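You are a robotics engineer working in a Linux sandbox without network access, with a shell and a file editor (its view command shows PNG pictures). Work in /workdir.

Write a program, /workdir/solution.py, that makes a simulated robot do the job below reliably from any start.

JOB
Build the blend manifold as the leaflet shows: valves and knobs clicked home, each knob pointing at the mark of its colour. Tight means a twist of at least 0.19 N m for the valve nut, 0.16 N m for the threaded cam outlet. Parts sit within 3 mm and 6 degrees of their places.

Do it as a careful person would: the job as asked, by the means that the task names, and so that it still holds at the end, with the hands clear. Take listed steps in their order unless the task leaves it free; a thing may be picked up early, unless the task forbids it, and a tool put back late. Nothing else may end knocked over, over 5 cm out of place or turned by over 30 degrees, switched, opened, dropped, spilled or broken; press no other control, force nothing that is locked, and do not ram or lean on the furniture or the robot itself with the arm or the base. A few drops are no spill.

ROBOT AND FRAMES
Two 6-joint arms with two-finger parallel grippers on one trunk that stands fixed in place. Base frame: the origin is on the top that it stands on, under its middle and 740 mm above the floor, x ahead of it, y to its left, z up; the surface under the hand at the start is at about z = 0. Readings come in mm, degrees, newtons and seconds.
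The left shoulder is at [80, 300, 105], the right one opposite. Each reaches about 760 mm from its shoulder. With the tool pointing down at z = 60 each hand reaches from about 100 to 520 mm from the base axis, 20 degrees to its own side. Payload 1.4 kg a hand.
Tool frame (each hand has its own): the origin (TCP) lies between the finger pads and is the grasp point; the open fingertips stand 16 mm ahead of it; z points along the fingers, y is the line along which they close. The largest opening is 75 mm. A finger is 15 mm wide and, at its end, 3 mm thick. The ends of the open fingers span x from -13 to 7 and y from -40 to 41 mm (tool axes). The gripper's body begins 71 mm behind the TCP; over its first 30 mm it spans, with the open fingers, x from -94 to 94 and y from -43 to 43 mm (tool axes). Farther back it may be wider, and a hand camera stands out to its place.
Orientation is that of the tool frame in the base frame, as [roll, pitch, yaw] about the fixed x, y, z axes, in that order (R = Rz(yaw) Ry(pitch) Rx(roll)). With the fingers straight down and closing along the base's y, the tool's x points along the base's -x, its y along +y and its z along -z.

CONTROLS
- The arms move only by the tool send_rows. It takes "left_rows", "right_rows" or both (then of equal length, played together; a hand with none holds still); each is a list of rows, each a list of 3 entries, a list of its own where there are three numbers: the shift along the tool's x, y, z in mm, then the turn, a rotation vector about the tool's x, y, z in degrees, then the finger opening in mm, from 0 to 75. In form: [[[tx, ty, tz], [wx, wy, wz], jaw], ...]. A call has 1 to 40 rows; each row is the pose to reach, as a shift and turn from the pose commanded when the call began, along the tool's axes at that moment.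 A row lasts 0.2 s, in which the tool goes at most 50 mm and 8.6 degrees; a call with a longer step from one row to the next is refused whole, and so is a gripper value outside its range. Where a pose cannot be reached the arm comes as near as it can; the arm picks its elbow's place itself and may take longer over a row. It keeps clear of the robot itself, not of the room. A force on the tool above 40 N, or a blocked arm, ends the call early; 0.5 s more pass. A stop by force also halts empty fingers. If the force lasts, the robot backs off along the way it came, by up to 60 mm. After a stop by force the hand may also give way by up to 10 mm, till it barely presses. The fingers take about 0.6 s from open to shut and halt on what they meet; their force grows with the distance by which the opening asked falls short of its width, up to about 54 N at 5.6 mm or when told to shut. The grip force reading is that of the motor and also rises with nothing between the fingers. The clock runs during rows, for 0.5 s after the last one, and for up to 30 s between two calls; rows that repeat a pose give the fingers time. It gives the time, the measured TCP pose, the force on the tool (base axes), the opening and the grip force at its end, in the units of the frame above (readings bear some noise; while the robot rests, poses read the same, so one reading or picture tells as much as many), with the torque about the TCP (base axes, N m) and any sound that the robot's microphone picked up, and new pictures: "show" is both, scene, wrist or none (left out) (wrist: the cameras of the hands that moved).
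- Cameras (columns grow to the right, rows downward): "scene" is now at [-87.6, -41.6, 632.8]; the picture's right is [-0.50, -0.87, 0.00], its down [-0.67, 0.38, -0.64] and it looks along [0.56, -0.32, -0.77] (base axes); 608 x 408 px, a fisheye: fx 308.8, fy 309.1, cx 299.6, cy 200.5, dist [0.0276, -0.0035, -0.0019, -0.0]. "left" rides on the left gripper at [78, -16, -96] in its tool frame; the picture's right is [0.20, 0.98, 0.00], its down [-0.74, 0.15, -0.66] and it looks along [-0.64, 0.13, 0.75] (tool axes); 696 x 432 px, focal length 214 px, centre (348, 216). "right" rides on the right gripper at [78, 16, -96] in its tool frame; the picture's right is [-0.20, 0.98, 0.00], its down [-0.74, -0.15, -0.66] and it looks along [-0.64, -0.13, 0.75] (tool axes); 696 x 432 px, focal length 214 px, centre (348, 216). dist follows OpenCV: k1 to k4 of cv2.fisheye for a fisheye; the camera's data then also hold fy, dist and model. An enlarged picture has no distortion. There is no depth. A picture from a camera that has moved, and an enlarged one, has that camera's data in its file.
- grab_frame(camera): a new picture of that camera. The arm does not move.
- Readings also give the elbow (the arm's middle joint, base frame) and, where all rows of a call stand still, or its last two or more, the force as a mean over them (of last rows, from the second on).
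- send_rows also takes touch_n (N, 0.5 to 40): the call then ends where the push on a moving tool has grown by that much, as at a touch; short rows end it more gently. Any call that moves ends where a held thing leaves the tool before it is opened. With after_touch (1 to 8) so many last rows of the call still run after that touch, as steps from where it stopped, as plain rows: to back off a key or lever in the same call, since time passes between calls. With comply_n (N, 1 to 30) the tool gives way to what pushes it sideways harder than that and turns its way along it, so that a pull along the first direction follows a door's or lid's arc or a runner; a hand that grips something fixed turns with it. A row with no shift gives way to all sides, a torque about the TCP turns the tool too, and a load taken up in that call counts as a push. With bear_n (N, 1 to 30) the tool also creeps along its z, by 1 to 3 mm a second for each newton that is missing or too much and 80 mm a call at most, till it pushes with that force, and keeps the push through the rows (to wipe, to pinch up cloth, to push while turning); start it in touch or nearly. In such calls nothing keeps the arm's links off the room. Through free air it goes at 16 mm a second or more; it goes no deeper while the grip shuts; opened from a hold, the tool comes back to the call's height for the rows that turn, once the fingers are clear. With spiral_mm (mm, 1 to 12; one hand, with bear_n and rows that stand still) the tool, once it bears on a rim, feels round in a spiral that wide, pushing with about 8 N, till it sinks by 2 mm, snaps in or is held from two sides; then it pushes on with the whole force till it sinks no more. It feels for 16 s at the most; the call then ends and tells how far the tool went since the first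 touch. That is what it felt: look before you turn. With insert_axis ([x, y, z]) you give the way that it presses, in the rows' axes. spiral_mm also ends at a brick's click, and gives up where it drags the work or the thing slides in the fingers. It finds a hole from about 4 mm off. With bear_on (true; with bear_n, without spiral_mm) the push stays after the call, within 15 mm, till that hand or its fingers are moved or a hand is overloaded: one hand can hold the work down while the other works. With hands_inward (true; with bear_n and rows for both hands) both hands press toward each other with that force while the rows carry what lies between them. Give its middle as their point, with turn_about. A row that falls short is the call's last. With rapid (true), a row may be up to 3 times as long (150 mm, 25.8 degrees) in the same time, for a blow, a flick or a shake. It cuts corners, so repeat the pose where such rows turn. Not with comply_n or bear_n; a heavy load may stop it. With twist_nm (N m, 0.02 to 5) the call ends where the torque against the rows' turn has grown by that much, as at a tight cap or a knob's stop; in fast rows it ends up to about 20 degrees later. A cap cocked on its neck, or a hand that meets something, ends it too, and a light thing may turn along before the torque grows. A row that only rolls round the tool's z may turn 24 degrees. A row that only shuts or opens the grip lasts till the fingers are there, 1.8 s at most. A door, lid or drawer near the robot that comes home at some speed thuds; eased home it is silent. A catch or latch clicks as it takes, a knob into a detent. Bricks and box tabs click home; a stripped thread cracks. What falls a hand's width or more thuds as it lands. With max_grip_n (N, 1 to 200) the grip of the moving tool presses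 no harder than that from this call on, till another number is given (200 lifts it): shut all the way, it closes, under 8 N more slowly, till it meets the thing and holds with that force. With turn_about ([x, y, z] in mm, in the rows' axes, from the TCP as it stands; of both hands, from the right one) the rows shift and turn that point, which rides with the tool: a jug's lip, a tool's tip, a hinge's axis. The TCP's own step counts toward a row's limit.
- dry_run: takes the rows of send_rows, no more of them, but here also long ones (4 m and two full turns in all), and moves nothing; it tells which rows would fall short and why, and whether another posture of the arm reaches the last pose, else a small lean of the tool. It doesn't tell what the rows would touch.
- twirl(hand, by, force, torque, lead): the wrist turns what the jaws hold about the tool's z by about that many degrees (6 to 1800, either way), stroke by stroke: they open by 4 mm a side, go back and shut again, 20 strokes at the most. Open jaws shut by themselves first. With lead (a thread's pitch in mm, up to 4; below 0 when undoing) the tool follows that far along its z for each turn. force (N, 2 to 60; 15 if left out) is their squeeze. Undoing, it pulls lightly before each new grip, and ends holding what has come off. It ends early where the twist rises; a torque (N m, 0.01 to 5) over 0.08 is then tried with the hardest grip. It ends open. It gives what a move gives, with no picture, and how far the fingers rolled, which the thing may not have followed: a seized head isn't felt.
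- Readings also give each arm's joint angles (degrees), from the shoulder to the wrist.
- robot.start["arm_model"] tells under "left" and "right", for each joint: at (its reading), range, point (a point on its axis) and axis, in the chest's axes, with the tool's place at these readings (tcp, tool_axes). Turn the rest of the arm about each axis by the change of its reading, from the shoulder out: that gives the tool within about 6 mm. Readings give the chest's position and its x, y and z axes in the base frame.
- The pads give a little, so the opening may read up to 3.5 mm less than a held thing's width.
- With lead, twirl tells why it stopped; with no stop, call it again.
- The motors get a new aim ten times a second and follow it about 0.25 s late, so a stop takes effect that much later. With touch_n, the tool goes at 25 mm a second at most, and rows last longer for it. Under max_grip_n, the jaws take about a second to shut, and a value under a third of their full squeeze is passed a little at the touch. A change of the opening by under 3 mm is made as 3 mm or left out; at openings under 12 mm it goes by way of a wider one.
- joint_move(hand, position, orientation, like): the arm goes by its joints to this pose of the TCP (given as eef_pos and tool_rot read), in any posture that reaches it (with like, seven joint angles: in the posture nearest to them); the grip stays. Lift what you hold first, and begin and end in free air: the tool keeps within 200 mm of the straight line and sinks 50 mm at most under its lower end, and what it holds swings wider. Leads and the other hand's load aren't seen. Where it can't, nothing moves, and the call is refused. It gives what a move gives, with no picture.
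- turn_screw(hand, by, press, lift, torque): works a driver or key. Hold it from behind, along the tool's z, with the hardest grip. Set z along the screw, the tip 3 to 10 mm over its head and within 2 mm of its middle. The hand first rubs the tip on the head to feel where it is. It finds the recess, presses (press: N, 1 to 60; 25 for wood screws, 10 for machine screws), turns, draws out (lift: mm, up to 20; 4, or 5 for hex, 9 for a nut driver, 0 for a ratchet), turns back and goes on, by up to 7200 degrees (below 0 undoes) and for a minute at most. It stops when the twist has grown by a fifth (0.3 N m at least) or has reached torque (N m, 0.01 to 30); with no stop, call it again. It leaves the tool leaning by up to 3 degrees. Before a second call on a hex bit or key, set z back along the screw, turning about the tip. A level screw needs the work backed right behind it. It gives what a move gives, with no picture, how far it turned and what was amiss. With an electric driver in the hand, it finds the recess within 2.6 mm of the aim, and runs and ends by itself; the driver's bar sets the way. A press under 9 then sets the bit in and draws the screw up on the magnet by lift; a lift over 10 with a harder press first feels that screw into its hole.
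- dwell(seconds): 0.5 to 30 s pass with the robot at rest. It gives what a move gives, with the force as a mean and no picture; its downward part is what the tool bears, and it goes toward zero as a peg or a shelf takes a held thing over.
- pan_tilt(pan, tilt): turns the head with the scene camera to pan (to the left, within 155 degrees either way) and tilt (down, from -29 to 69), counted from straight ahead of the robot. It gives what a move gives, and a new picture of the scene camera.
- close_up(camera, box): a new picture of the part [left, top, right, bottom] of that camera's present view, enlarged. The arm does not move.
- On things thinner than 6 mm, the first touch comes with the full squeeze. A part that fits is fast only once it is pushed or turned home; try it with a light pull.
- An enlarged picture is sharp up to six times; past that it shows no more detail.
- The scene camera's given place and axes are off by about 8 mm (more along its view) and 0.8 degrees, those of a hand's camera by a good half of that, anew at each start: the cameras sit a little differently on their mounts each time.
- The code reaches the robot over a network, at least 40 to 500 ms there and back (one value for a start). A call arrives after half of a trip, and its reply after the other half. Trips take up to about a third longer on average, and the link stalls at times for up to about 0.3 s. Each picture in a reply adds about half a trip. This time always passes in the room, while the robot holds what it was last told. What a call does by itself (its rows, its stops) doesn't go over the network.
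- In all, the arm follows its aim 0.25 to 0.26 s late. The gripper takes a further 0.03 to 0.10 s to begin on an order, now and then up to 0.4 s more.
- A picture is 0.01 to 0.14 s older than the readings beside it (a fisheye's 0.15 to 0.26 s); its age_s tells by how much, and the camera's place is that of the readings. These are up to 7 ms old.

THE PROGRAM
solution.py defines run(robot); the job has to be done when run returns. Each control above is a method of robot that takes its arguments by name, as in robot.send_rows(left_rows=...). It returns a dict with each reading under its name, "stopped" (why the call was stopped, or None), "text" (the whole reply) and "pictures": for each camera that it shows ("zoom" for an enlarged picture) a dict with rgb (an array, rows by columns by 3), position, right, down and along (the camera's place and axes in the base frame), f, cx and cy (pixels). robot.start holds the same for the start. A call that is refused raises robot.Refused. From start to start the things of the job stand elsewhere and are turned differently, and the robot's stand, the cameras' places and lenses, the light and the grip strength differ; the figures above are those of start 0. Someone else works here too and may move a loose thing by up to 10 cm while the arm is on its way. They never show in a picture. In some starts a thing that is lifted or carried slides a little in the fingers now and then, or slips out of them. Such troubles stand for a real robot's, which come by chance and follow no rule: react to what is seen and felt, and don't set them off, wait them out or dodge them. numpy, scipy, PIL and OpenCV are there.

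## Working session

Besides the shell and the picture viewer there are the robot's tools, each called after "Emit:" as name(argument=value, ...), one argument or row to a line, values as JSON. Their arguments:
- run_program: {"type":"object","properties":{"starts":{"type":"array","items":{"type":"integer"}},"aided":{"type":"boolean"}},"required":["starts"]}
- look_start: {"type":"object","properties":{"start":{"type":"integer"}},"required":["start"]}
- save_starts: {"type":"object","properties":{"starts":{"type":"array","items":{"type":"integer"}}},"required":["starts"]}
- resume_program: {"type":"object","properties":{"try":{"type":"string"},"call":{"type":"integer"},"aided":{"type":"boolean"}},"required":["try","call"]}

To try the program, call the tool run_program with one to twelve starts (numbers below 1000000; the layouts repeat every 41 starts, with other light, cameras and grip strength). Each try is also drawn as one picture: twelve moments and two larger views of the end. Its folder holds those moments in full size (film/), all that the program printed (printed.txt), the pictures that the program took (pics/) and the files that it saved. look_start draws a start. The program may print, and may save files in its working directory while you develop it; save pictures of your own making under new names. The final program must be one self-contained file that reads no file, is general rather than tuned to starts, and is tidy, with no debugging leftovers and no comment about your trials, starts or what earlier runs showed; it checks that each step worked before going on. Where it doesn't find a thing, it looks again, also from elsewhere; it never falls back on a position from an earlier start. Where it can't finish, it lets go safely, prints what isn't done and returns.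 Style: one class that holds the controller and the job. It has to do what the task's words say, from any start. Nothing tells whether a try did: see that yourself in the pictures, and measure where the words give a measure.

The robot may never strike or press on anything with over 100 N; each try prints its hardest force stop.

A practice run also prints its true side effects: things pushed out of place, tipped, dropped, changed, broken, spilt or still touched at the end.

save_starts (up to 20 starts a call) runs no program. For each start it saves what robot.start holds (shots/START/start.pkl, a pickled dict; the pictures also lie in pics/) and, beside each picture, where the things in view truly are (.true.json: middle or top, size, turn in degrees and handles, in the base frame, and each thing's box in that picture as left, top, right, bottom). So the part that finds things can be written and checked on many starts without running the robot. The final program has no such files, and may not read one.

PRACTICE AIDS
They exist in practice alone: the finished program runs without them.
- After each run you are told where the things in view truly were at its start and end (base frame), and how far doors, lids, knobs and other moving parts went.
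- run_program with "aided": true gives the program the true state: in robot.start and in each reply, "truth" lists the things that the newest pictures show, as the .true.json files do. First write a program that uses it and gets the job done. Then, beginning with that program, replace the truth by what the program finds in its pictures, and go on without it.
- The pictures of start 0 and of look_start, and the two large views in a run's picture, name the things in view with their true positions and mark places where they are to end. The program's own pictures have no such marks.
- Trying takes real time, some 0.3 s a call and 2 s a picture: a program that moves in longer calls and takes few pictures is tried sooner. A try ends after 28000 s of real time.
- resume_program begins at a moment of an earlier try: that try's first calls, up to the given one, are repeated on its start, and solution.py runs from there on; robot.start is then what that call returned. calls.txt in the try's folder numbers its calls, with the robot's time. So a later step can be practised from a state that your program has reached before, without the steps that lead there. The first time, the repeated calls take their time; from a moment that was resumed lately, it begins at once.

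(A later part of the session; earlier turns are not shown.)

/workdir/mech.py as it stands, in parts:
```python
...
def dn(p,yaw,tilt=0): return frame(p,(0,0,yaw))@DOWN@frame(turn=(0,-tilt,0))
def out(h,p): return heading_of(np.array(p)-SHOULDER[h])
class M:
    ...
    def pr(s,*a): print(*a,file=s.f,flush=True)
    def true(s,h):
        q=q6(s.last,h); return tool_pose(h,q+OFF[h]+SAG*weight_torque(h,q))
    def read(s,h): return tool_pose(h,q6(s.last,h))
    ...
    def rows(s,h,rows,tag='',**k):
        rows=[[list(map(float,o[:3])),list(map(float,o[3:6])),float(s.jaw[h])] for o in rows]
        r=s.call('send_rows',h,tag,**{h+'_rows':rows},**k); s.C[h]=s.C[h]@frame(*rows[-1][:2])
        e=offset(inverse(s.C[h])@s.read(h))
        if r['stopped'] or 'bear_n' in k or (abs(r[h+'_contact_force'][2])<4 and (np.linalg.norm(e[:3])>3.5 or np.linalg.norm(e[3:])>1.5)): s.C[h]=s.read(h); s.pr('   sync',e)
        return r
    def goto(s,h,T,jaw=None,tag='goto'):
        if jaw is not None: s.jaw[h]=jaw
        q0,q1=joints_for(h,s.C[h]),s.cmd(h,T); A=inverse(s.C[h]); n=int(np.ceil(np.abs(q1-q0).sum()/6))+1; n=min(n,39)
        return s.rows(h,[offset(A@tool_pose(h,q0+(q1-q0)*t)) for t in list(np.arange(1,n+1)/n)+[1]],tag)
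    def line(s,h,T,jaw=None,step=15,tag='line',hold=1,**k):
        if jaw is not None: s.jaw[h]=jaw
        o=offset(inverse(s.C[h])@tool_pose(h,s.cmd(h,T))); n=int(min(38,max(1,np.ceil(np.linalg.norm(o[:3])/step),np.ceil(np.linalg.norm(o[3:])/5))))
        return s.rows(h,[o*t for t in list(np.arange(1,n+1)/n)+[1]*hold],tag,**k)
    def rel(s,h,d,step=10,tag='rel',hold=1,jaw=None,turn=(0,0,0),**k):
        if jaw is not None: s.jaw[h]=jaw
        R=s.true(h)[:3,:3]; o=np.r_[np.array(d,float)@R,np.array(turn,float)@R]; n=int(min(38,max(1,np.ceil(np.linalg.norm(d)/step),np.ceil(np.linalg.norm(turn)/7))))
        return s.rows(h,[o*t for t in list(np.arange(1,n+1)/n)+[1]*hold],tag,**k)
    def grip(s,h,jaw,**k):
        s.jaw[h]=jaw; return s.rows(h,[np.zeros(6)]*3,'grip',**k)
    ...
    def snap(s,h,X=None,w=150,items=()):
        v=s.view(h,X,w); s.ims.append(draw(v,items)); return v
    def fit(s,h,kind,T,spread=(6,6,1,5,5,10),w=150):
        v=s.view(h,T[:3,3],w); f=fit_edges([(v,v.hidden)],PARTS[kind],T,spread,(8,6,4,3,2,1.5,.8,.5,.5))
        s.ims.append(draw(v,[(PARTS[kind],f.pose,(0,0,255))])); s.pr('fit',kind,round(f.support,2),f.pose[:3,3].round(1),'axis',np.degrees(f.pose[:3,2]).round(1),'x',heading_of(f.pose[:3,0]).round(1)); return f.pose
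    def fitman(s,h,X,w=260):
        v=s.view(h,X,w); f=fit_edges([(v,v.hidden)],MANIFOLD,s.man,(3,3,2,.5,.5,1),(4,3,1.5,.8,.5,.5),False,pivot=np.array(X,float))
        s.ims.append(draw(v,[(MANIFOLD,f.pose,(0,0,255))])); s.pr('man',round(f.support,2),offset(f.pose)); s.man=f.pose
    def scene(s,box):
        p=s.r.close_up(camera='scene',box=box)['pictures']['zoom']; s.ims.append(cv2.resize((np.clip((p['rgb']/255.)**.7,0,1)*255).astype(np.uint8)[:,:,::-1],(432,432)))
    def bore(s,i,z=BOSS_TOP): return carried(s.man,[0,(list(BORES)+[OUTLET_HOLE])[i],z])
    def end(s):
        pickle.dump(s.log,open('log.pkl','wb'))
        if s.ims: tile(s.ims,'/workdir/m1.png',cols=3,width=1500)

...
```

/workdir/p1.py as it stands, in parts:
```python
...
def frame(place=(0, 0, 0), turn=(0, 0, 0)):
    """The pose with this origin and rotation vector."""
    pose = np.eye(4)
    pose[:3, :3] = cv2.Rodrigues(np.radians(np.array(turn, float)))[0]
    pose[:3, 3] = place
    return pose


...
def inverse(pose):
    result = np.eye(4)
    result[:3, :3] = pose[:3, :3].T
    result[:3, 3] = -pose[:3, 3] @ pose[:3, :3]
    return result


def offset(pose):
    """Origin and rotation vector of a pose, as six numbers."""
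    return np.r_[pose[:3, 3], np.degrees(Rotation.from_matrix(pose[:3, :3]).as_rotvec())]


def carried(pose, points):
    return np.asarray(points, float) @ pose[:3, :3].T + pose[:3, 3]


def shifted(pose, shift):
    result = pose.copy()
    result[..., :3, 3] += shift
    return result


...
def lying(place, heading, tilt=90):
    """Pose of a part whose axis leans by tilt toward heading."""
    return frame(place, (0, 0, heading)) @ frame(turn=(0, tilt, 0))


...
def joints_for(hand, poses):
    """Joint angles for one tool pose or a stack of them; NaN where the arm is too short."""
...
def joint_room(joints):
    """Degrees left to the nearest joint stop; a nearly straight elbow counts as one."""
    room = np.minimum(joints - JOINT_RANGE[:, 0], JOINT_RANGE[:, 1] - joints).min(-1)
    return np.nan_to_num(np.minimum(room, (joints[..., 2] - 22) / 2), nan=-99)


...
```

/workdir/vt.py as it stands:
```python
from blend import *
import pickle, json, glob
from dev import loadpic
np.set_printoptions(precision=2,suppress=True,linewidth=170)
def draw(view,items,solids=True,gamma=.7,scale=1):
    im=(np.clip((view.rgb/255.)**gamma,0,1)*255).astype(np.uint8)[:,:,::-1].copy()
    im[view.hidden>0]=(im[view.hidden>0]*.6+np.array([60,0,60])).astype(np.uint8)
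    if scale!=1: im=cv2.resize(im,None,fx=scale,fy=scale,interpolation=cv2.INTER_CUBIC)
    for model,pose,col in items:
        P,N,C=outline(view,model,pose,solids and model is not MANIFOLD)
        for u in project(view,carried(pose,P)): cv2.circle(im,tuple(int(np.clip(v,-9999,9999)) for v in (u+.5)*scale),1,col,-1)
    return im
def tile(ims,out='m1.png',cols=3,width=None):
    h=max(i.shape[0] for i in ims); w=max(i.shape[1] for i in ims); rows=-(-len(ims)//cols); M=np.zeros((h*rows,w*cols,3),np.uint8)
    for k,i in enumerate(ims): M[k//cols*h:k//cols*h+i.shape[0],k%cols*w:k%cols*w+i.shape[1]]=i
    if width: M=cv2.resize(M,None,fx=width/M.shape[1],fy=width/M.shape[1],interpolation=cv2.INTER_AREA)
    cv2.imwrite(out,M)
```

Emit:
run_program(
  starts=[0],
)

```text
start 0: the program ran to its end; ended at 17 s after 12 calls; force stops 0; side effects: blend valve is still touched; picture: runs/012_start0/film.png
truly, at the start (base frame, mm): check ball middle [476.0, 63.0, 8.0], turned -139.0 degrees; metering valve middle [304.0, 201.0, 14.0], turned 130.0 degrees; valve nut middle [337.0, -437.0, 9.0], turned 37.0 degrees; blue knob middle [281.0, -708.0, 10.0], turned 76.0 degrees; metering valve middle [411.0, 132.0, 14.0], turned -174.0 degrees; valve nut middle [423.0, -329.0, 9.0], turned 15.0 degrees; yellow knob middle [194.0, -427.0, 10.0], turned 56.0 degrees; metering valve middle [301.0, 74.0, 23.0], turned -61.0 degrees; valve nut middle [242.0, -505.0, 9.0], turned -99.0 degrees; green knob middle [340.0, -527.0, 10.0], turned 165.0 degrees; threaded cam outlet middle [391.0, 203.0, 14.0], turned 97.0 degrees; manifold parts board middle [253.0, 111.0, 9.0], turned -95.0 degrees; leaflet middle [581.0, -203.0, 133.0], turned -90.0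 degrees
truly, at the end (base frame, mm): check ball middle [388.0, -2.0, 8.0], turned 64.0 degrees; check ball middle [476.0, 63.0, 8.0], turned -139.0 degrees; metering valve middle [304.0, 201.0, 14.0], turned 130.0 degrees; valve nut middle [337.0, -437.0, 9.0], turned 37.0 degrees; blue knob middle [281.0, -708.0, 10.0], turned 76.0 degrees; metering valve middle [411.0, 134.0, 81.0], turned -97.0 degrees; valve nut middle [423.0, -329.0, 9.0], turned 15.0 degrees; yellow knob middle [194.0, -427.0, 10.0], turned 56.0 degrees; metering valve middle [301.0, 74.0, 23.0], turned -61.0 degrees; valve nut middle [242.0, -505.0, 9.0], turned -99.0 degrees; green knob middle [340.0, -527.0, 10.0], turned 165.0 degrees; threaded cam outlet middle [391.0, 203.0, 14.0], turned 97.0 degrees; manifold parts board middle [253.0, 111.0, 9.0], turned -95.0 degrees; leaflet middle [581.0, -203.0, 133.0], turned -90.0 degrees
```

```bash
cd /workdir && cat $(ls -d runs/* | tail -1)/log.txt
```

```text
goto       3.1 [ 280.4 -331.4  138.5] z [ 0.  -0.2] yaw 0.1 F [1.9, -0.3, 0.2] T [-0.03, 0.02, 0.0] w 75.0 0.0  
line       6.5 [377.5 131.2  88.7] z [28.1  3.1] yaw 5.6 F [2.4, -1.1, 1.4] T [-0.02, 0.08, -0.01] w 50.0 0.0  
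fit valve 0.18 [405.9 133.   13.9] axis [-57.   -4.8   3.1] x -173.1
line       9.3 [375.5 130.2  39.5] z [40.1  3.5] yaw 5.2 F [-0.1, -0.5, -0.5] T [0.0, 0.04, 0.0] w 50.0 0.1  
fit valve 0.83 [399.  136.5  11.1] axis [-55.5  -7.4  12.4] x -174.7
line       11.2 [388.  136.1  17.3] z [39.8  5.2] yaw 7.1 F [-1.7, 0.9, 0.3] T [0.02, 0.04, 0.0] w 50.0 0.1  
grip       13.5 [388.4 135.8  17.2] z [39.8  5.2] yaw 7.3 F [-1.9, 1.3, 1.1] T [0.01, 0.05, -0.02] w 16.3 53.9  
rel        16.5 [389.1 137.7  83.9] z [39.9  5.3] yaw 7.6 F [0.3, 0.5, -1.2] T [-0.01, -0.02, -0.02] w 16.3 54.3  
fit valve 0.54 [402.1 139.1  76.1] axis [-55.2  -9.3  12. ] x -175.0
[ -3.27  -0.71  11.81 172.32   0.44  51.13] [ -3.72  -0.37  14.78 170.57  -0.04  50.87]
0 [  62.79   15.48  120.97   28.77  120.15 -121.24] [  62.79   11.25  116.05   37.92  120.15 -121.24]
20 [ 64.61  27.07 103.67  48.02 123.25 -95.78] [ 64.61  23.69  98.83  56.24 123.25 -95.78]
40 [ 63.81  39.7   83.46  67.88 121.59 -73.08] [ 63.81  37.18  78.25  75.61 121.59 -73.08]
60 [ 61.22  53.21  60.15  87.12 116.81 -53.88] [ 61.22  51.98  53.28  95.23 116.81 -53.88]
80 [ 57.46  73.03  22.62 111.36 110.22 -37.66] [ 57.46    nan    nan    nan 110.22 -37.66]
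100 [ 52.99    nan    nan    nan 102.64 -23.51] [ 52.99    nan    nan    nan 102.64 -23.51]
120 [ 48.11    nan    nan    nan  94.59 -10.55] [ 48.11    nan    nan    nan  94.59 -10.55]
140 [43.09   nan   nan   nan 86.39  1.99] [43.09   nan   nan   nan 86.39  1.99]
160 [38.16   nan   nan   nan 78.32 14.84] [38.16   nan   nan   nan 78.32 14.84]
180 [33.56   nan   nan   nan 70.69 28.75] [33.56   nan   nan   nan 70.69 28.75]
200 [29.6  56.45 54.22 90.83 63.98 44.55] [29.6  55.78 46.38 99.35 63.98 44.55]
220 [26.68 42.53 78.69 71.33 58.93 63.15] [26.68 40.22 73.28 79.04 58.93 63.15]
240 [25.38 29.74 99.51 51.49 56.73 85.13] [25.38 26.55 94.63 59.56 56.73 85.13]
260 [ 26.48  17.89 117.52  31.95  58.96 109.98] [ 26.48  13.84 112.64  40.88  58.96 109.98]
280 [ 30.88   8.05 131.48  15.81  66.91 135.97] [ 30.88   3.15 126.39  25.81  66.91 135.97]
300 [ 38.86   1.94 139.57   6.47  80.43 161.59] [ 38.86  -3.61 134.25  17.34  80.43 161.59]
320 [  48.81    1.24  140.42    5.67   96.71 -173.19] [  48.81   -4.37  135.06   16.64   96.71 -173.19]
340 [  57.5     6.26  133.83   13.56  111.09 -147.52] [  57.5     1.18  128.67   23.8   111.09 -147.52]
```

View /workdir/m1.png

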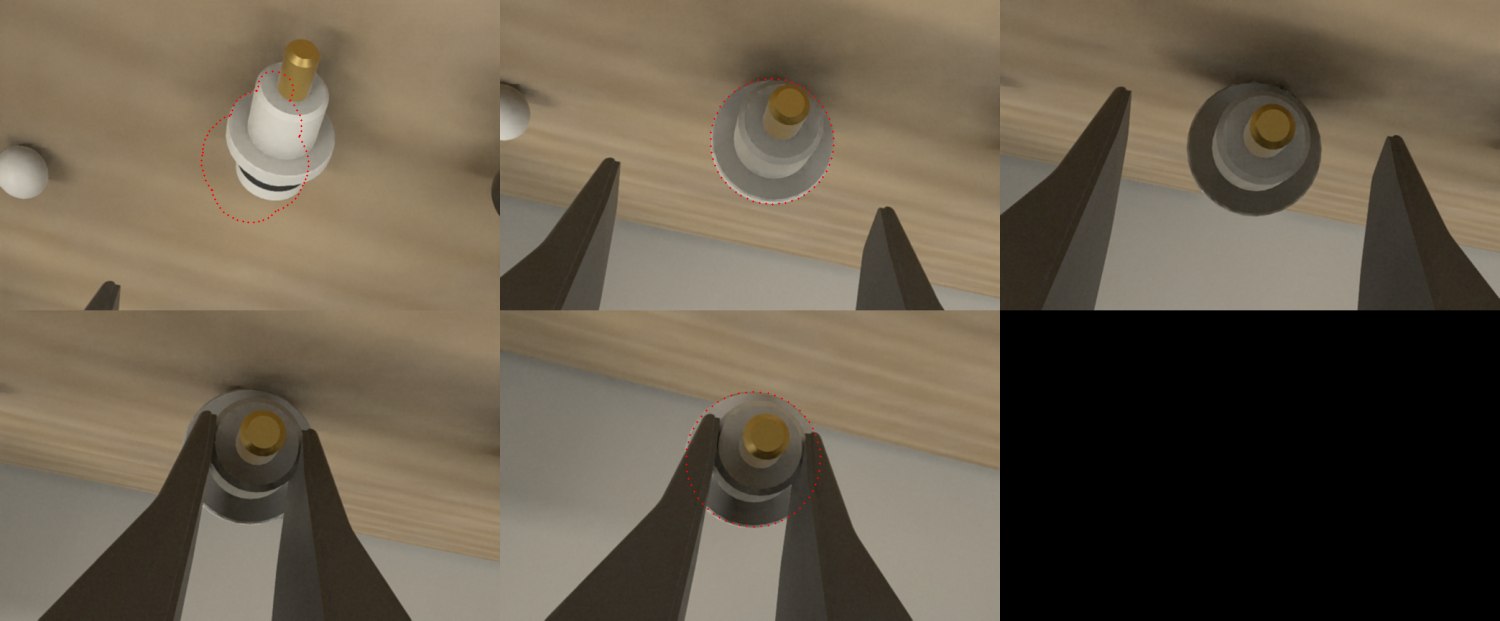

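```bash
cd /workdir && tail -3 runs/012_start0/calls.txt | cut -c1-150; cat > solution.py <<'E'
import sys; sys.path.insert(0,'/workdir')
from mech import *
def run(robot):
    m=M(robot); h='left'; m.jaw[h]=0
    try:
        H=frame((-3.27,-0.2,11.8),(172.32,0.44,51.13)); H=frame((0,0,0))@inverse(m.true(h))@lying(carried(m.true(h),[-2.3,0,10]),-172.6,90)
        T=max((frame((335,15,22.5),(0,0,yy))@inverse(H) for yy in range(0,360,10)),key=lambda T:joint_room(joints_for(h,shifted(T,[0,0,40])))-100*(joints_for(h,T)[0]>45))
        m.pr(joints_for(h,T))
        m.goto(h,shifted(T,[0,0,60])); m.line(h,shifted(T,[0,0,12])); m.snap(h,[335,15,22]); m.scene([130,220,240,330])
        m.rel(h,[0,0,-22],step=1.5,touch_n=3); m.snap(h,[335,15,22]); m.grip(h,32); m.snap(h,[335,15,22]); m.scene([130,220,240,330])
        m.line(h,m.true(h)@frame((0,0,-30))); m.rel(h,[0,0,50]); m.goto(h,dn([330,300,130],0))
        h='right'
        p=np.array([388,-2,8.]); y=out(h,p)
        V=frame((335,15,22.5)); y=out(h,V[:3,3])
        m.goto(h,dn([320,0,130],y,20),jaw=36); V=m.fit(h,'valve',V,(6,6,.5,.1,.1,.1))
    finally: m.end()
E
```

```text
10 13.9 s close_up
11 16.5 s send_rows
12 16.8 s close_up
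```

Emit:
resume_program(
  try="runs/012_start0",
  call=12,
)

```text
start 0: the program ran to its end; ended at 53 s after 16 calls; force stops 0; side effects: none; picture: runs/013_start0/film.png
truly, at the start (base frame, mm): check ball middle [476.0, 63.0, 8.0], turned -139.0 degrees; metering valve middle [304.0, 201.0, 14.0], turned 130.0 degrees; valve nut middle [337.0, -437.0, 9.0], turned 37.0 degrees; blue knob middle [281.0, -708.0, 10.0], turned 76.0 degrees; metering valve middle [411.0, 132.0, 14.0], turned -174.0 degrees; valve nut middle [423.0, -329.0, 9.0], turned 15.0 degrees; yellow knob middle [194.0, -427.0, 10.0], turned 56.0 degrees; metering valve middle [301.0, 74.0, 23.0], turned -61.0 degrees; valve nut middle [242.0, -505.0, 9.0], turned -99.0 degrees; green knob middle [340.0, -527.0, 10.0], turned 165.0 degrees; threaded cam outlet middle [391.0, 203.0, 14.0], turned 97.0 degrees; manifold parts board middle [253.0, 111.0, 9.0], turned -95.0 degrees; leaflet middle [581.0, -203.0, 133.0], turned -90.0 degrees
truly, at the end (base frame, mm): check ball middle [388.0, -2.0, 8.0], turned 64.0 degrees; check ball middle [476.0, 63.0, 8.0], turned -139.0 degrees; check ball middle [246.0, -10.0, 8.0], turned -83.0 degrees; metering valve middle [304.0, 201.0, 14.0], turned 130.0 degrees; blue knob middle [281.0, -708.0, 10.0], turned 76.0 degrees; metering valve middle [343.0, 9.0, 23.0], turned 57.0 degrees; valve nut middle [423.0, -329.0, 9.0], turned 15.0 degrees; yellow knob middle [194.0, -427.0, 10.0], turned 56.0 degrees; metering valve middle [301.0, 74.0, 23.0], turned -61.0 degrees; valve nut middle [242.0, -505.0, 9.0], turned -99.0 degrees; green knob middle [340.0, -527.0, 10.0], turned 165.0 degrees; threaded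 cam outlet middle [391.0, 203.0, 14.0], turned 97.0 degrees; manifold parts board middle [253.0, 111.0, 9.0], turned -95.0 degrees; leaflet middle [581.0, -203.0, 133.0], turned -90.0 degrees
```

```bash
cd /workdir && cat $(ls -d runs/* | tail -1)/log.txt
```

```text
[23.2  36.08 98.23 52.7  45.13 80.39]
goto       25.7 [338.4  20.8  92.8] z [-20.1 -34.7] yaw 59.6 F [-2.0, 0.3, -1.2] T [0.03, -0.05, -0.03] w 16.3 54.0  
line       27.6 [337.7  21.1  45.4] z [-20.3 -34.7] yaw 59.9 F [0.2, 0.7, 0.6] T [0.02, 0.01, -0.03] w 16.3 53.9  
rel        32.6 [337.7  19.5  28.5] z [-20.5 -35. ] yaw 60.2 F [-0.1, -0.5, 0.9] T [-0.01, 0.01, 0.0] w 16.3 54.3 stopped in row 14 (left hand): 
   sync [ 4.95  0.26 -5.34 -0.09 -0.29  0.04]
grip       34.7 [337.7  19.5  28.5] z [-20.5 -35. ] yaw 60.2 F [0.0, 1.0, 0.4] T [0.0, 0.01, 0.01] w 32.5 0.0  
line       37.0 [348.5  36.9  49. ] z [-20.7 -35.2] yaw 60.5 F [0.2, -0.7, -1.7] T [-0.02, 0.0, 0.0] w 32.5 0.0  
rel        39.0 [348.   38.4  98.7] z [-20.7 -35.3] yaw 60.6 F [-0.1, -0.5, -1.3] T [0.0, 0.0, -0.01] w 32.5 0.0  
goto       46.1 [331.3 298.7 127.8] z [ 0.1 -0.7] yaw 0.4 F [2.1, -1.0, 0.6] T [0.02, -0.04, 0.02] w 32.5 0.1  
goto       51.5 [319.   -0.6 131. ] z [12.5 14.6] yaw 49.0 F [-1.1, -1.7, -0.5] T [-0.05, 0.04, 0.06] w 36.0 0.0  
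fit valve 0.0 [333.   12.5  22.5] axis [-0.   0.  57.3] x -0.0
```

View /workdir/m1.png

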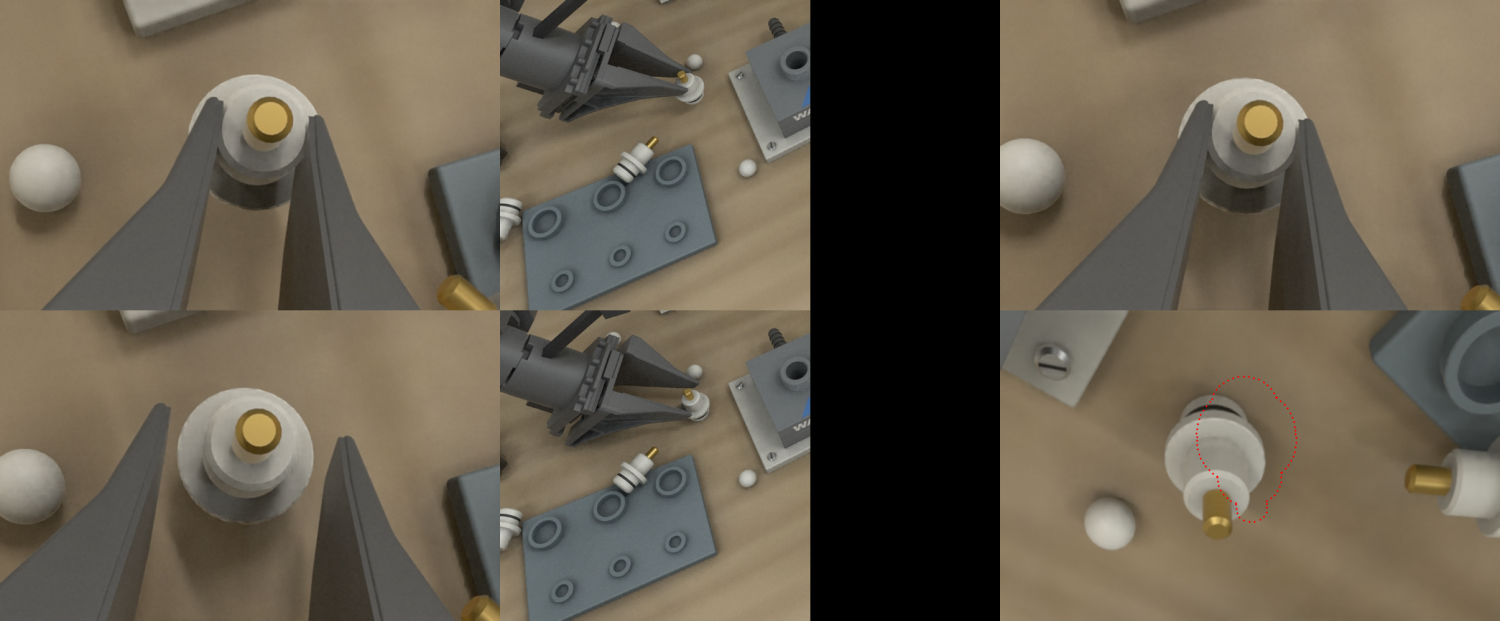

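```bash
cd /workdir && tail -2 runs/013_start0/calls.txt | cut -c1-150; cat > solution.py <<'E'
import sys; sys.path.insert(0,'/workdir')
from mech import *
def run(robot):
    m=M(robot); h='right'; m.jaw={'left':32,'right':36}
    try:
        p=np.array([387,-2,8.]); y=out(h,p)
        m.line(h,dn(p+[0,0,70],y,10)); p=m.fit(h,'ball',frame(p),(6,6,.1,1,1,1))[:3,3]
        V=m.fit(h,'valve',frame((343,9,22.5)),(6,6,.5,.1,.1,.1))
        m.line(h,dn(p+[0,0,30],y)); m.line(h,dn(p+[0,0,11],y)); m.grip(h,0,max_grip_n=20)
        m.line(h,dn(p+[-10,-10,110],y,10)); 
        b=m.bore(0); y=out(h,b); m.line(h,dn(b+[0,0,45],y)); m.fitman(h,b); b=m.bore(0)
        m.line(h,dn(b+[0,0,19],y)); m.grip(h,26); m.line(h,dn(b+[0,0,60],y),jaw=40)
        y=out(h,V[:3,3]); m.line(h,dn(V[:3,3]+[0,0,90],y,5)); m.line(h,dn(V[:3,3]+[0,0,50],y)); V=m.fit(h,'valve',V,(6,6,.5,.1,.1,.1))
        m.line(h,dn(V[:3,3]+[0,0,12.5],y)); m.snap(h,V[:3,3]); m.grip(h,0,max_grip_n=200); H=inverse(m.true(h))@V; m.pr('H',offset(H)); 
        m.line(h,dn(V[:3,3]+[0,0,95],y)); H=inverse(m.true(h))@m.fit(h,'valve',m.true(h)@H,(2,1,2,3,3,.1)); m.pr('H',offset(H))
        y=out(h,b); T=dn(b+[0,0,35],y); T=shifted(T,b-carried(T@H,[0,0,-22.5]))
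        m.line(h,shifted(T,[0,0,25])); m.fitman(h,b); m.line(h,shifted(T,[0,0,6])); m.snap(h,b,items=[(PARTS['valve'],m.true(h)@H,(0,0,255)),(MANIFOLD,m.man,(0,255,0))])
        for i in range(16):
            r=m.rel(h,[0,0,-2],tag='push',step=1,hold=2)
            if r['stopped'] or r['right_contact_force'][2]>30: break
        m.snap(h,b)
    finally: m.end()
E
```

```text
27 51.8 s grab_frame
28 52.4 s close_up
```

Emit:
resume_program(
  try="runs/013_start0",
  call=28,
)

```text
start 0: the program crashed; ended at 81 s after 19 calls; force stops 0; side effects: none; picture: runs/014_start0/film.png
truly, at the start (base frame, mm): check ball middle [476.0, 63.0, 8.0], turned -139.0 degrees; metering valve middle [304.0, 201.0, 14.0], turned 130.0 degrees; valve nut middle [337.0, -437.0, 9.0], turned 37.0 degrees; blue knob middle [281.0, -708.0, 10.0], turned 76.0 degrees; metering valve middle [411.0, 132.0, 14.0], turned -174.0 degrees; valve nut middle [423.0, -329.0, 9.0], turned 15.0 degrees; yellow knob middle [194.0, -427.0, 10.0], turned 56.0 degrees; metering valve middle [301.0, 74.0, 23.0], turned -61.0 degrees; valve nut middle [242.0, -505.0, 9.0], turned -99.0 degrees; green knob middle [340.0, -527.0, 10.0], turned 165.0 degrees; threaded cam outlet middle [391.0, 203.0, 14.0], turned 97.0 degrees; manifold parts board middle [253.0, 111.0, 9.0], turned -95.0 degrees; leaflet middle [581.0, -203.0, 133.0], turned -90.0 degrees
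truly, at the end (base frame, mm): check ball middle [476.0, 63.0, 8.0], turned -139.0 degrees; check ball middle [246.0, -10.0, 8.0], turned -83.0 degrees; metering valve middle [304.0, 201.0, 14.0], turned 130.0 degrees; valve nut middle [337.0, -437.0, 9.0], turned 37.0 degrees; blue knob middle [281.0, -708.0, 10.0], turned 76.0 degrees; metering valve middle [427.0, 57.0, 23.0], turned 47.0 degrees; valve nut middle [423.0, -329.0, 9.0], turned 15.0 degrees; yellow knob middle [194.0, -427.0, 10.0], turned 56.0 degrees; metering valve middle [301.0, 74.0, 23.0], turned -61.0 degrees; valve nut middle [242.0, -505.0, 9.0], turned -99.0 degrees; green knob middle [340.0, -527.0, 10.0], turned 165.0 degrees; threaded cam outlet middle [391.0, 203.0, 14.0], turned 97.0 degrees; manifold parts board middle [253.0, 111.0, 9.0], turned -95.0 degrees; leaflet middle [581.0, -203.0, 133.0], turned -90.0 degrees
Traceback (most recent call last):
  File "solution.py", line 15, in run
    m.line(h,dn(V[:3,3]+[0,0,95],y)); H=inverse(m.true(h))@m.fit(h,'valve',m.true(h)@H,(2,1,2,3,3,.1)); m.pr('H',offset(H))
    ~~~~~~^^^^^^^^^^^^^^^^^^^^^^^^^^
  File "/workdir/mech.py", line 38, in line
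    o=offset(inverse(s.C[h])@tool_pose(h,s.cmd(h,T))); n=int(min(38,max(1,np.ceil(np.linalg.norm(o[:3])/step),np.ceil(np.linalg.norm(o[3:])/5))))
                                         ~~~~~^^^^^
  File "/workdir/mech.py", line 20, in cmd
    q=joints_for(h,T); assert joint_room(q)>0,(q,T); return q-OFF[h]-SAG*weight_torque(h,q)
                              ^^^^^^^^^^^^^^^
AssertionError: (array([47.51, 51.66, 31.45, 96.89, 90.  ,  0.  ]), array([[ -0.68,  -0.74,   0.  , 343.  ],
       [ -0.74,   0.68,   0.  ,   9.  ],
       [  0.  ,   0.  ,  -1.  , 117.5 ],
       [  0.  ,   0.  ,   0.  ,   1.  ]]))
```

```bash
cd /workdir && cat $(ls -d runs/* | tail -1)/log.txt
```

```text
line       54.8 [388.6  -1.2  78.2] z [7.9 7.1] yaw 42.3 F [-2.6, -3.2, -1.5] T [0.03, -0.04, -0.02] w 36.0 0.1  
fit ball 1.0 [387.7  -2.9   8. ] axis [ 0.  -0.  57.3] x -0.0
fit valve 0.0 [343.    9.   22.5] axis [ 0.   0.  57.3] x 0.0
line       57.9 [389.4  -1.5  39.2] z [0.6 0.5] yaw 42.2 F [-4.8, -3.3, -0.6] T [0.05, 0.02, 0.0] w 36.0 0.1  
line       59.4 [388.9  -3.   19.6] z [0.3 0.2] yaw 42.1 F [2.1, 2.1, 1.2] T [0.04, 0.03, 0.03] w 36.0 0.1  
grip       62.2 [388.6  -3.3  19.2] z [0.2 0.1] yaw 42.1 F [2.4, 1.5, 0.8] T [-0.02, 0.03, 0.01] w 14.6 16.3  
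line       64.5 [379.4 -11.2 115.3] z [7.4 6.8] yaw 42.1 F [1.1, 0.8, -0.9] T [0.0, -0.02, 0.03] w 14.6 16.0  
   sync [-1.94  0.03  3.11 -0.01 -0.15  0.22]
line       67.2 [298.7 -94.1 110.5] z [ 0.1 -0. ] yaw 40.8 F [2.6, 2.9, 0.6] T [0.0, -0.02, -0.03] w 14.6 16.1  
man 0.85 [ 299.59 -205.2    -1.4    -0.23    0.78    0.  ]
line       69.2 [299.5 -93.4  86.1] z [0.3 0.2] yaw 40.8 F [-0.6, 0.7, 1.7] T [-0.03, 0.01, -0.02] w 14.6 16.3  
   sync [ 1.27 -0.07 -3.94  0.05 -0.34  0.01]
grip       70.8 [299.8 -93.2  85. ] z [0.2 0.1] yaw 40.8 F [0.5, -0.4, 1.0] T [-0.03, 0.03, 0.03] w 25.7 0.0  
line       72.4 [300.9 -92.2 121. ] z [0.2 0.1] yaw 40.8 F [0.3, -0.2, -0.6] T [0.02, -0.02, 0.02] w 39.8 0.0  
line       75.0 [343.2   9.4 110.1] z [3.5 3.9] yaw 47.4 F [-2.8, -3.3, -1.9] T [-0.02, -0.02, -0.01] w 39.8 0.0  
line       76.7 [342.8   8.5  70.4] z [0.1 0. ] yaw 47.4 F [2.9, 2.7, 0.5] T [-0.03, 0.03, -0.02] w 39.8 0.1  
fit valve 0.0 [343.    9.   22.5] axis [ 0.   0.  57.3] x 0.0
line       78.8 [342.4   8.2  32.2] z [-0.  -0.1] yaw 47.3 F [2.1, 2.4, 0.7] T [0.0, 0.0, -0.02] w 39.8 0.0  
grip       80.9 [342.9   8.8  33.1] z [ 0. -0.] yaw 47.3 F [-2.6, -2.5, -0.7] T [0.0, 0.0, 0.03] w 0.0 41.5  
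H [  -0.21    0.09   10.61   72.23 -164.86    0.06]
```

View /workdir/m1.png

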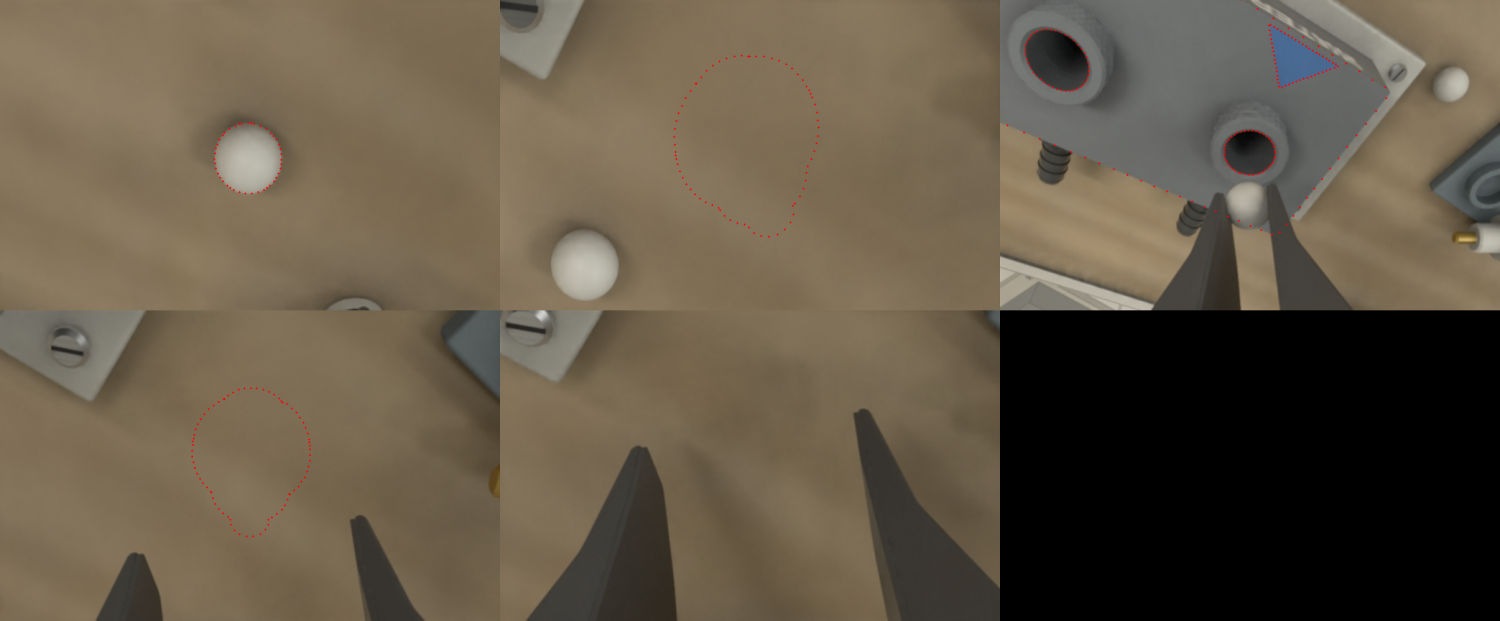

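```bash
cd /workdir && tail -1 runs/014_start0/calls.txt | cut -c1-150; python - <<'E'
s=open('mech.py').read()
s=s.replace("""        if r['stopped'] or 'bear_n' in k or (abs(r[h+'_contact_force'][2])<4 and (np.linalg.norm(e[:3])>3.5 or np.linalg.norm(e[3:])>1.5)): s.C[h]=s.read(h); s.pr('   sync',e)
""","""        if r['stopped'] or 'bear_n' in k: s.C[h]=s.read(h)
        elif abs(r[h+'_contact_force'][2])<4:
            a,b=(max(0,1-z/(1e-9+np.linalg.norm(v))) for z,v in ((1.2,e[:3]),(.6,e[3:]))); s.C[h]=s.C[h]@frame(e[:3]*a,e[3:]*b)
""")
s=s.replace("    def rel(","""    def fine(s,h,T,tol=.8):
        s.line(h,T)
        for i in range(3):
            e=T[:3,3]-s.true(h)[:3,3]
            if np.linalg.norm(e)<tol: break
            s.rel(h,e*.8,tag='fine')
    def rel(""")
open('mech.py','w').write(s)
E
cat > solution.py <<'E'
import sys; sys.path.insert(0,'/workdir')
from mech import *
def run(robot):
    m=M(robot); h='right'; m.jaw={'left':32,'right':40}
    try:
        m.rel(h,[0,0,50]); V=frame((427,57,22.5)); y=out(h,V[:3,3])
        m.line(h,dn(V[:3,3]+[-20,-20,60],y,22)); V=m.fit(h,'valve',V,(6,6,.5,.1,.1,.1))
        T=dn(V[:3,3]+[0,0,3],y,25)@frame((0,0,-9)); m.line(h,T@frame((0,0,-25))); m.fine(h,T); m.grip(h,0,max_grip_n=200); H=inverse(m.true(h))@V
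        m.line(h,shifted(T,[-10,-10,30])); V=frame((335,10,22.5)); T=V@inverse(H); m.line(h,shifted(T,[0,0,20])); m.rel(h,[0,0,-28],step=1.5,touch_n=3); m.grip(h,40)
        m.line(h,m.true(h)@frame((0,0,-35)))
        b=m.bore(0)
        y=out(h,V[:3,3]); m.line(h,dn(V[:3,3]+[0,0,50],y)); V=m.fit(h,'valve',V,(6,6,.5,.1,.1,.1))
        m.fine(h,dn(V[:3,3]+[0,0,12.5],y)); m.snap(h,V[:3,3]); m.grip(h,0,max_grip_n=200); H=inverse(m.true(h))@V; m.pr('H',offset(H)); 
        m.line(h,dn(V[:3,3]+[0,0,60],y)); m.line(h,dn(V[:3,3]+[-30,-30,95],y)); H=inverse(m.true(h))@m.fit(h,'valve',m.true(h)@H,(2,1,2,3,3,.1)); m.pr('H',offset(H))
        y=out(h,b); T=dn(b+[0,0,35],y); T=shifted(T,b-carried(T@H,[0,0,-22.5]))
        m.line(h,shifted(T,[0,0,20])); m.fitman(h,b); b=m.bore(0); T=shifted(T,b-carried(T@H,[0,0,-22.5])); m.fine(h,shifted(T,[0,0,6])); m.snap(h,b,items=[(PARTS['valve'],m.true(h)@H,(0,0,255)),(MANIFOLD,m.man,(0,255,0))])
        for i in range(16):
            r=m.rel(h,[0,0,-2],tag='push',step=1,hold=2)
            if r['stopped'] or r['right_contact_force'][2]>30: break
        m.snap(h,b)
    finally: m.end()
E
```

```text
47 80.9 s send_rows
```

Emit:
resume_program(
  try="runs/014_start0",
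  call=47,
)

```text
start 0: the program ran to its end; ended at 150 s after 47 calls; force stops 0; side effects: blend valve is still touched; picture: runs/015_start0/film.png
truly, at the start (base frame, mm): check ball middle [476.0, 63.0, 8.0], turned -139.0 degrees; metering valve middle [304.0, 201.0, 14.0], turned 130.0 degrees; valve nut middle [337.0, -437.0, 9.0], turned 37.0 degrees; blue knob middle [281.0, -708.0, 10.0], turned 76.0 degrees; metering valve middle [411.0, 132.0, 14.0], turned -174.0 degrees; valve nut middle [423.0, -329.0, 9.0], turned 15.0 degrees; yellow knob middle [194.0, -427.0, 10.0], turned 56.0 degrees; metering valve middle [301.0, 74.0, 23.0], turned -61.0 degrees; valve nut middle [242.0, -505.0, 9.0], turned -99.0 degrees; green knob middle [340.0, -527.0, 10.0], turned 165.0 degrees; threaded cam outlet middle [391.0, 203.0, 14.0], turned 97.0 degrees; manifold parts board middle [253.0, 111.0, 9.0], turned -95.0 degrees; leaflet middle [581.0, -203.0, 133.0], turned -90.0 degrees
truly, at the end (base frame, mm): check ball middle [299.0, -93.0, 34.0], turned 63.0 degrees; check ball middle [476.0, 63.0, 8.0], turned -139.0 degrees; check ball middle [246.0, -10.0, 8.0], turned -83.0 degrees; metering valve middle [304.0, 201.0, 14.0], turned 130.0 degrees; blue knob middle [281.0, -708.0, 10.0], turned 76.0 degrees; metering valve middle [300.0, -92.0, 70.0], turned 39.0 degrees; valve nut middle [423.0, -329.0, 9.0], turned 15.0 degrees; yellow knob middle [194.0, -427.0, 10.0], turned 56.0 degrees; metering valve middle [301.0, 74.0, 23.0], turned -61.0 degrees; valve nut middle [242.0, -505.0, 9.0], turned -99.0 degrees; green knob middle [340.0, -527.0, 10.0], turned 165.0 degrees; threaded cam outlet middle [391.0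, 203.0, 14.0], turned 97.0 degrees; manifold parts board middle [253.0, 111.0, 9.0], turned -95.0 degrees; leaflet middle [581.0, -203.0, 133.0], turned -90.0 degrees
```

```bash
cd /workdir && cat $(ls -d runs/* | tail -1)/log.txt
```

```text
rel        82.9 [343.    8.8  82.9] z [0.2 0.2] yaw 47.4 F [-0.8, -1.9, -1.2] T [0.03, -0.05, -0.02] w 40.0 0.1  
line       84.9 [405.3  36.4  81.5] z [15.1 14.5] yaw 44.3 F [3.1, 2.4, 0.7] T [-0.01, 0.05, -0.02] w 40.0 0.1  
fit valve 0.92 [426.3  55.   22.8] axis [ 0.  -0.  57.3] x -0.0
line       87.3 [416.3  44.1  56. ] z [17.2 16.7] yaw 44.2 F [-1.0, -0.7, 0.2] T [0.02, 0.01, 0.03] w 40.0 0.1  
line       88.7 [423.   51.8  35.4] z [17.2 16.8] yaw 44.3 F [-1.8, -2.2, -0.2] T [-0.03, 0.02, 0.0] w 40.0 0.0  
fine       90.0 [423.5  52.3  34.3] z [17.2 16.8] yaw 44.3 F [-2.0, -2.0, -0.2] T [-0.04, 0.01, 0.02] w 40.0 0.1  
grip       91.6 [424.3  54.3  34.4] z [17.3 16.9] yaw 44.4 F [-2.6, -3.2, -0.3] T [0.01, -0.04, 0.0] w 16.5 54.0  
line       93.2 [414.7  43.7  62.2] z [17.3 16.9] yaw 44.5 F [2.0, 3.1, 0.9] T [-0.01, -0.02, -0.02] w 16.5 54.1  
line       95.4 [331.1   8.2  52.3] z [16.8 16.9] yaw 44.9 F [2.9, 2.0, 0.5] T [-0.02, 0.04, 0.03] w 16.5 53.7  
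rel        99.1 [332.4   7.5  36.6] z [17.  17.1] yaw 44.6 F [0.1, -0.2, 0.4] T [0.01, 0.0, 0.01] w 16.5 53.8 stopped in row 14 (right hand) 
grip       100.7 [333.    8.2  37. ] z [17.1 17.1] yaw 44.6 F [-2.4, -1.6, -0.2] T [0.0, -0.03, -0.03] w 40.5 0.1  
line       102.3 [322.7  -1.4  67.5] z [17.1 17.2] yaw 44.8 F [1.2, 0.8, -2.4] T [0.04, -0.04, 0.01] w 40.5 0.1  
line       104.5 [335.5  10.9  73.6] z [ 0.5 -0.1] yaw 48.3 F [-2.3, -2.5, -1.0] T [0.02, -0.02, -0.03] w 40.5 0.0  
fit valve 0.97 [334.1  11.3  22.9] axis [ 0.   0.  57.3] x 0.0
line       106.6 [333.2  10.5  35.2] z [ 0.1 -0.5] yaw 48.4 F [-1.9, -1.9, -0.9] T [0.01, 0.01, -0.01] w 40.5 0.0  
fine       107.9 [334.3  11.9  36.6] z [ 0.4 -0.2] yaw 48.4 F [-2.5, -1.4, -0.9] T [0.01, -0.02, 0.01] w 40.5 0.1  
fine       109.1 [334.8  11.2  35.5] z [ 0.3 -0.3] yaw 48.4 F [-0.3, -0.6, 0.6] T [0.02, 0.01, -0.02] w 40.5 0.0  
grip       111.3 [335.5  10.6  35.5] z [ 0.2 -0.2] yaw 48.2 F [-1.4, -1.6, 0.6] T [0.0, -0.03, -0.02] w 16.5 54.6  
H [   0.44    1.57   12.54   73.48 -164.2     0.35]
line       113.1 [336.   12.3  83. ] z [0.4 0.1] yaw 48.3 F [-2.4, -2.8, -1.2] T [0.01, -0.02, -0.02] w 16.5 53.6  
line       115.0 [304.9 -17.9 117.1] z [0.4 0.1] yaw 48.7 F [2.9, 1.7, 1.4] T [0.04, -0.01, -0.02] w 16.5 53.8  
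fit valve 0.73 [304.  -17.6 104.8] axis [ 0.4 -0.  57.3] x 0.5
H [   0.46    0.9    12.29   73.23 -163.62    0.45]
line       117.5 [301.5 -92.7 118.8] z [ 0.  -0.4] yaw 40.6 F [1.8, 1.9, 0.4] T [-0.01, 0.02, -0.02] w 16.5 54.3  
man 0.78 [ 299.24 -205.01   -1.4    -0.3     0.83    0.15]
line       119.4 [300.4 -92.9 104.3] z [ 0.1 -0.4] yaw 40.7 F [1.7, 0.5, 0.7] T [-0.03, 0.02, -0.01] w 16.5 54.0  
fine       120.6 [300.7 -92.6 104.6] z [ 0.2 -0.3] yaw 40.7 F [-1.8, -0.9, -1.1] T [-0.03, 0.0, 0.01] w 16.5 53.6  
fine       121.9 [301.  -92.4 104.6] z [ 0.2 -0.2] yaw 40.7 F [0.2, 0.4, -0.9] T [-0.01, 0.03, -0.03] w 16.5 53.5  
fine       123.1 [301.4 -92.9 103.3] z [ 0.2 -0.2] yaw 40.7 F [0.3, 0.2, 0.9] T [0.01, 0.03, 0.02] w 16.5 54.2  
push       125.2 [301.  -92.5 101.9] z [ 0.2 -0.2] yaw 40.8 F [-0.4, 0.0, 1.0] T [-0.01, -0.03, -0.01] w 16.5 54.4  
push       126.8 [301.3 -93.   99.6] z [ 0.2 -0.3] yaw 40.7 F [-0.1, 0.0, 0.2] T [0.0, 0.02, 0.01] w 16.5 53.4  
push       128.4 [300.8 -93.3  97.2] z [ 0.2 -0.3] yaw 40.7 F [1.3, 1.2, 0.1] T [-0.01, 0.0, 0.0] w 16.5 54.2  
push       130.0 [301.1 -91.9  95.1] z [ 0.3 -0.1] yaw 40.8 F [0.6, -0.2, 1.5] T [0.0, -0.01, -0.02] w 16.5 54.0  
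push       131.6 [301.1 -92.   94.2] z [ 0.3 -0.1] yaw 40.8 F [0.0, 0.0, 3.4] T [0.0, 0.01, 0.03] w 16.5 53.5  
push       133.3 [301.7 -92.2  92.7] z [ 0.3 -0.1] yaw 40.7 F [0.8, 1.5, 5.4] T [-0.02, 0.0, -0.07] w 16.5 53.8  
push       134.9 [301.5 -92.3  90.1] z [ 0.3 -0.1] yaw 40.7 F [-0.3, 0.9, 4.6] T [-0.01, 0.03, -0.02] w 16.5 54.3  
push       136.5 [301.4 -91.7  89.2] z [ 0.3 -0. ] yaw 40.8 F [1.7, 0.8, 7.3] T [0.02, 0.0, -0.01] w 16.5 54.1  
push       138.1 [301.4 -92.5  88.5] z [ 0.3 -0. ] yaw 40.7 F [2.8, 2.6, 10.0] T [-0.03, -0.01, 0.01] w 16.5 54.0  
push       139.7 [301.7 -92.2  87.5] z [0.4 0. ] yaw 40.7 F [2.2, 1.8, 13.5] T [-0.03, -0.01, -0.01] w 16.5 53.9  
push       141.4 [301.2 -92.6  86.4] z [0.4 0. ] yaw 40.7 F [1.7, 1.5, 14.7] T [0.0, -0.01, 0.0] w 16.5 54.3  
push       143.0 [301.5 -92.4  84.9] z [0.4 0. ] yaw 40.7 F [1.2, 0.7, 13.2] T [0.0, -0.01, -0.01] w 16.5 53.7  
push       144.7 [301.6 -92.3  82.6] z [0.5 0.1] yaw 40.7 F [2.3, 4.0, 16.3] T [-0.05, 0.07, -0.02] w 16.5 54.3  ['heard: snap']
push       146.3 [301.  -92.4  82.4] z [0.5 0.2] yaw 40.7 F [3.1, 2.3, 19.6] T [-0.04, 0.09, -0.02] w 16.5 54.1  
push       147.9 [300.9 -91.7  81.8] z [0.5 0.2] yaw 40.8 F [1.2, 1.2, 21.7] T [-0.02, 0.09, -0.01] w 16.5 54.1  
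push       149.5 [299.9 -92.7  80.8] z [0.3 0.1] yaw 40.8 F [1.7, 1.9, 22.3] T [-0.02, 0.09, -0.01] w 16.5 54.1  
```

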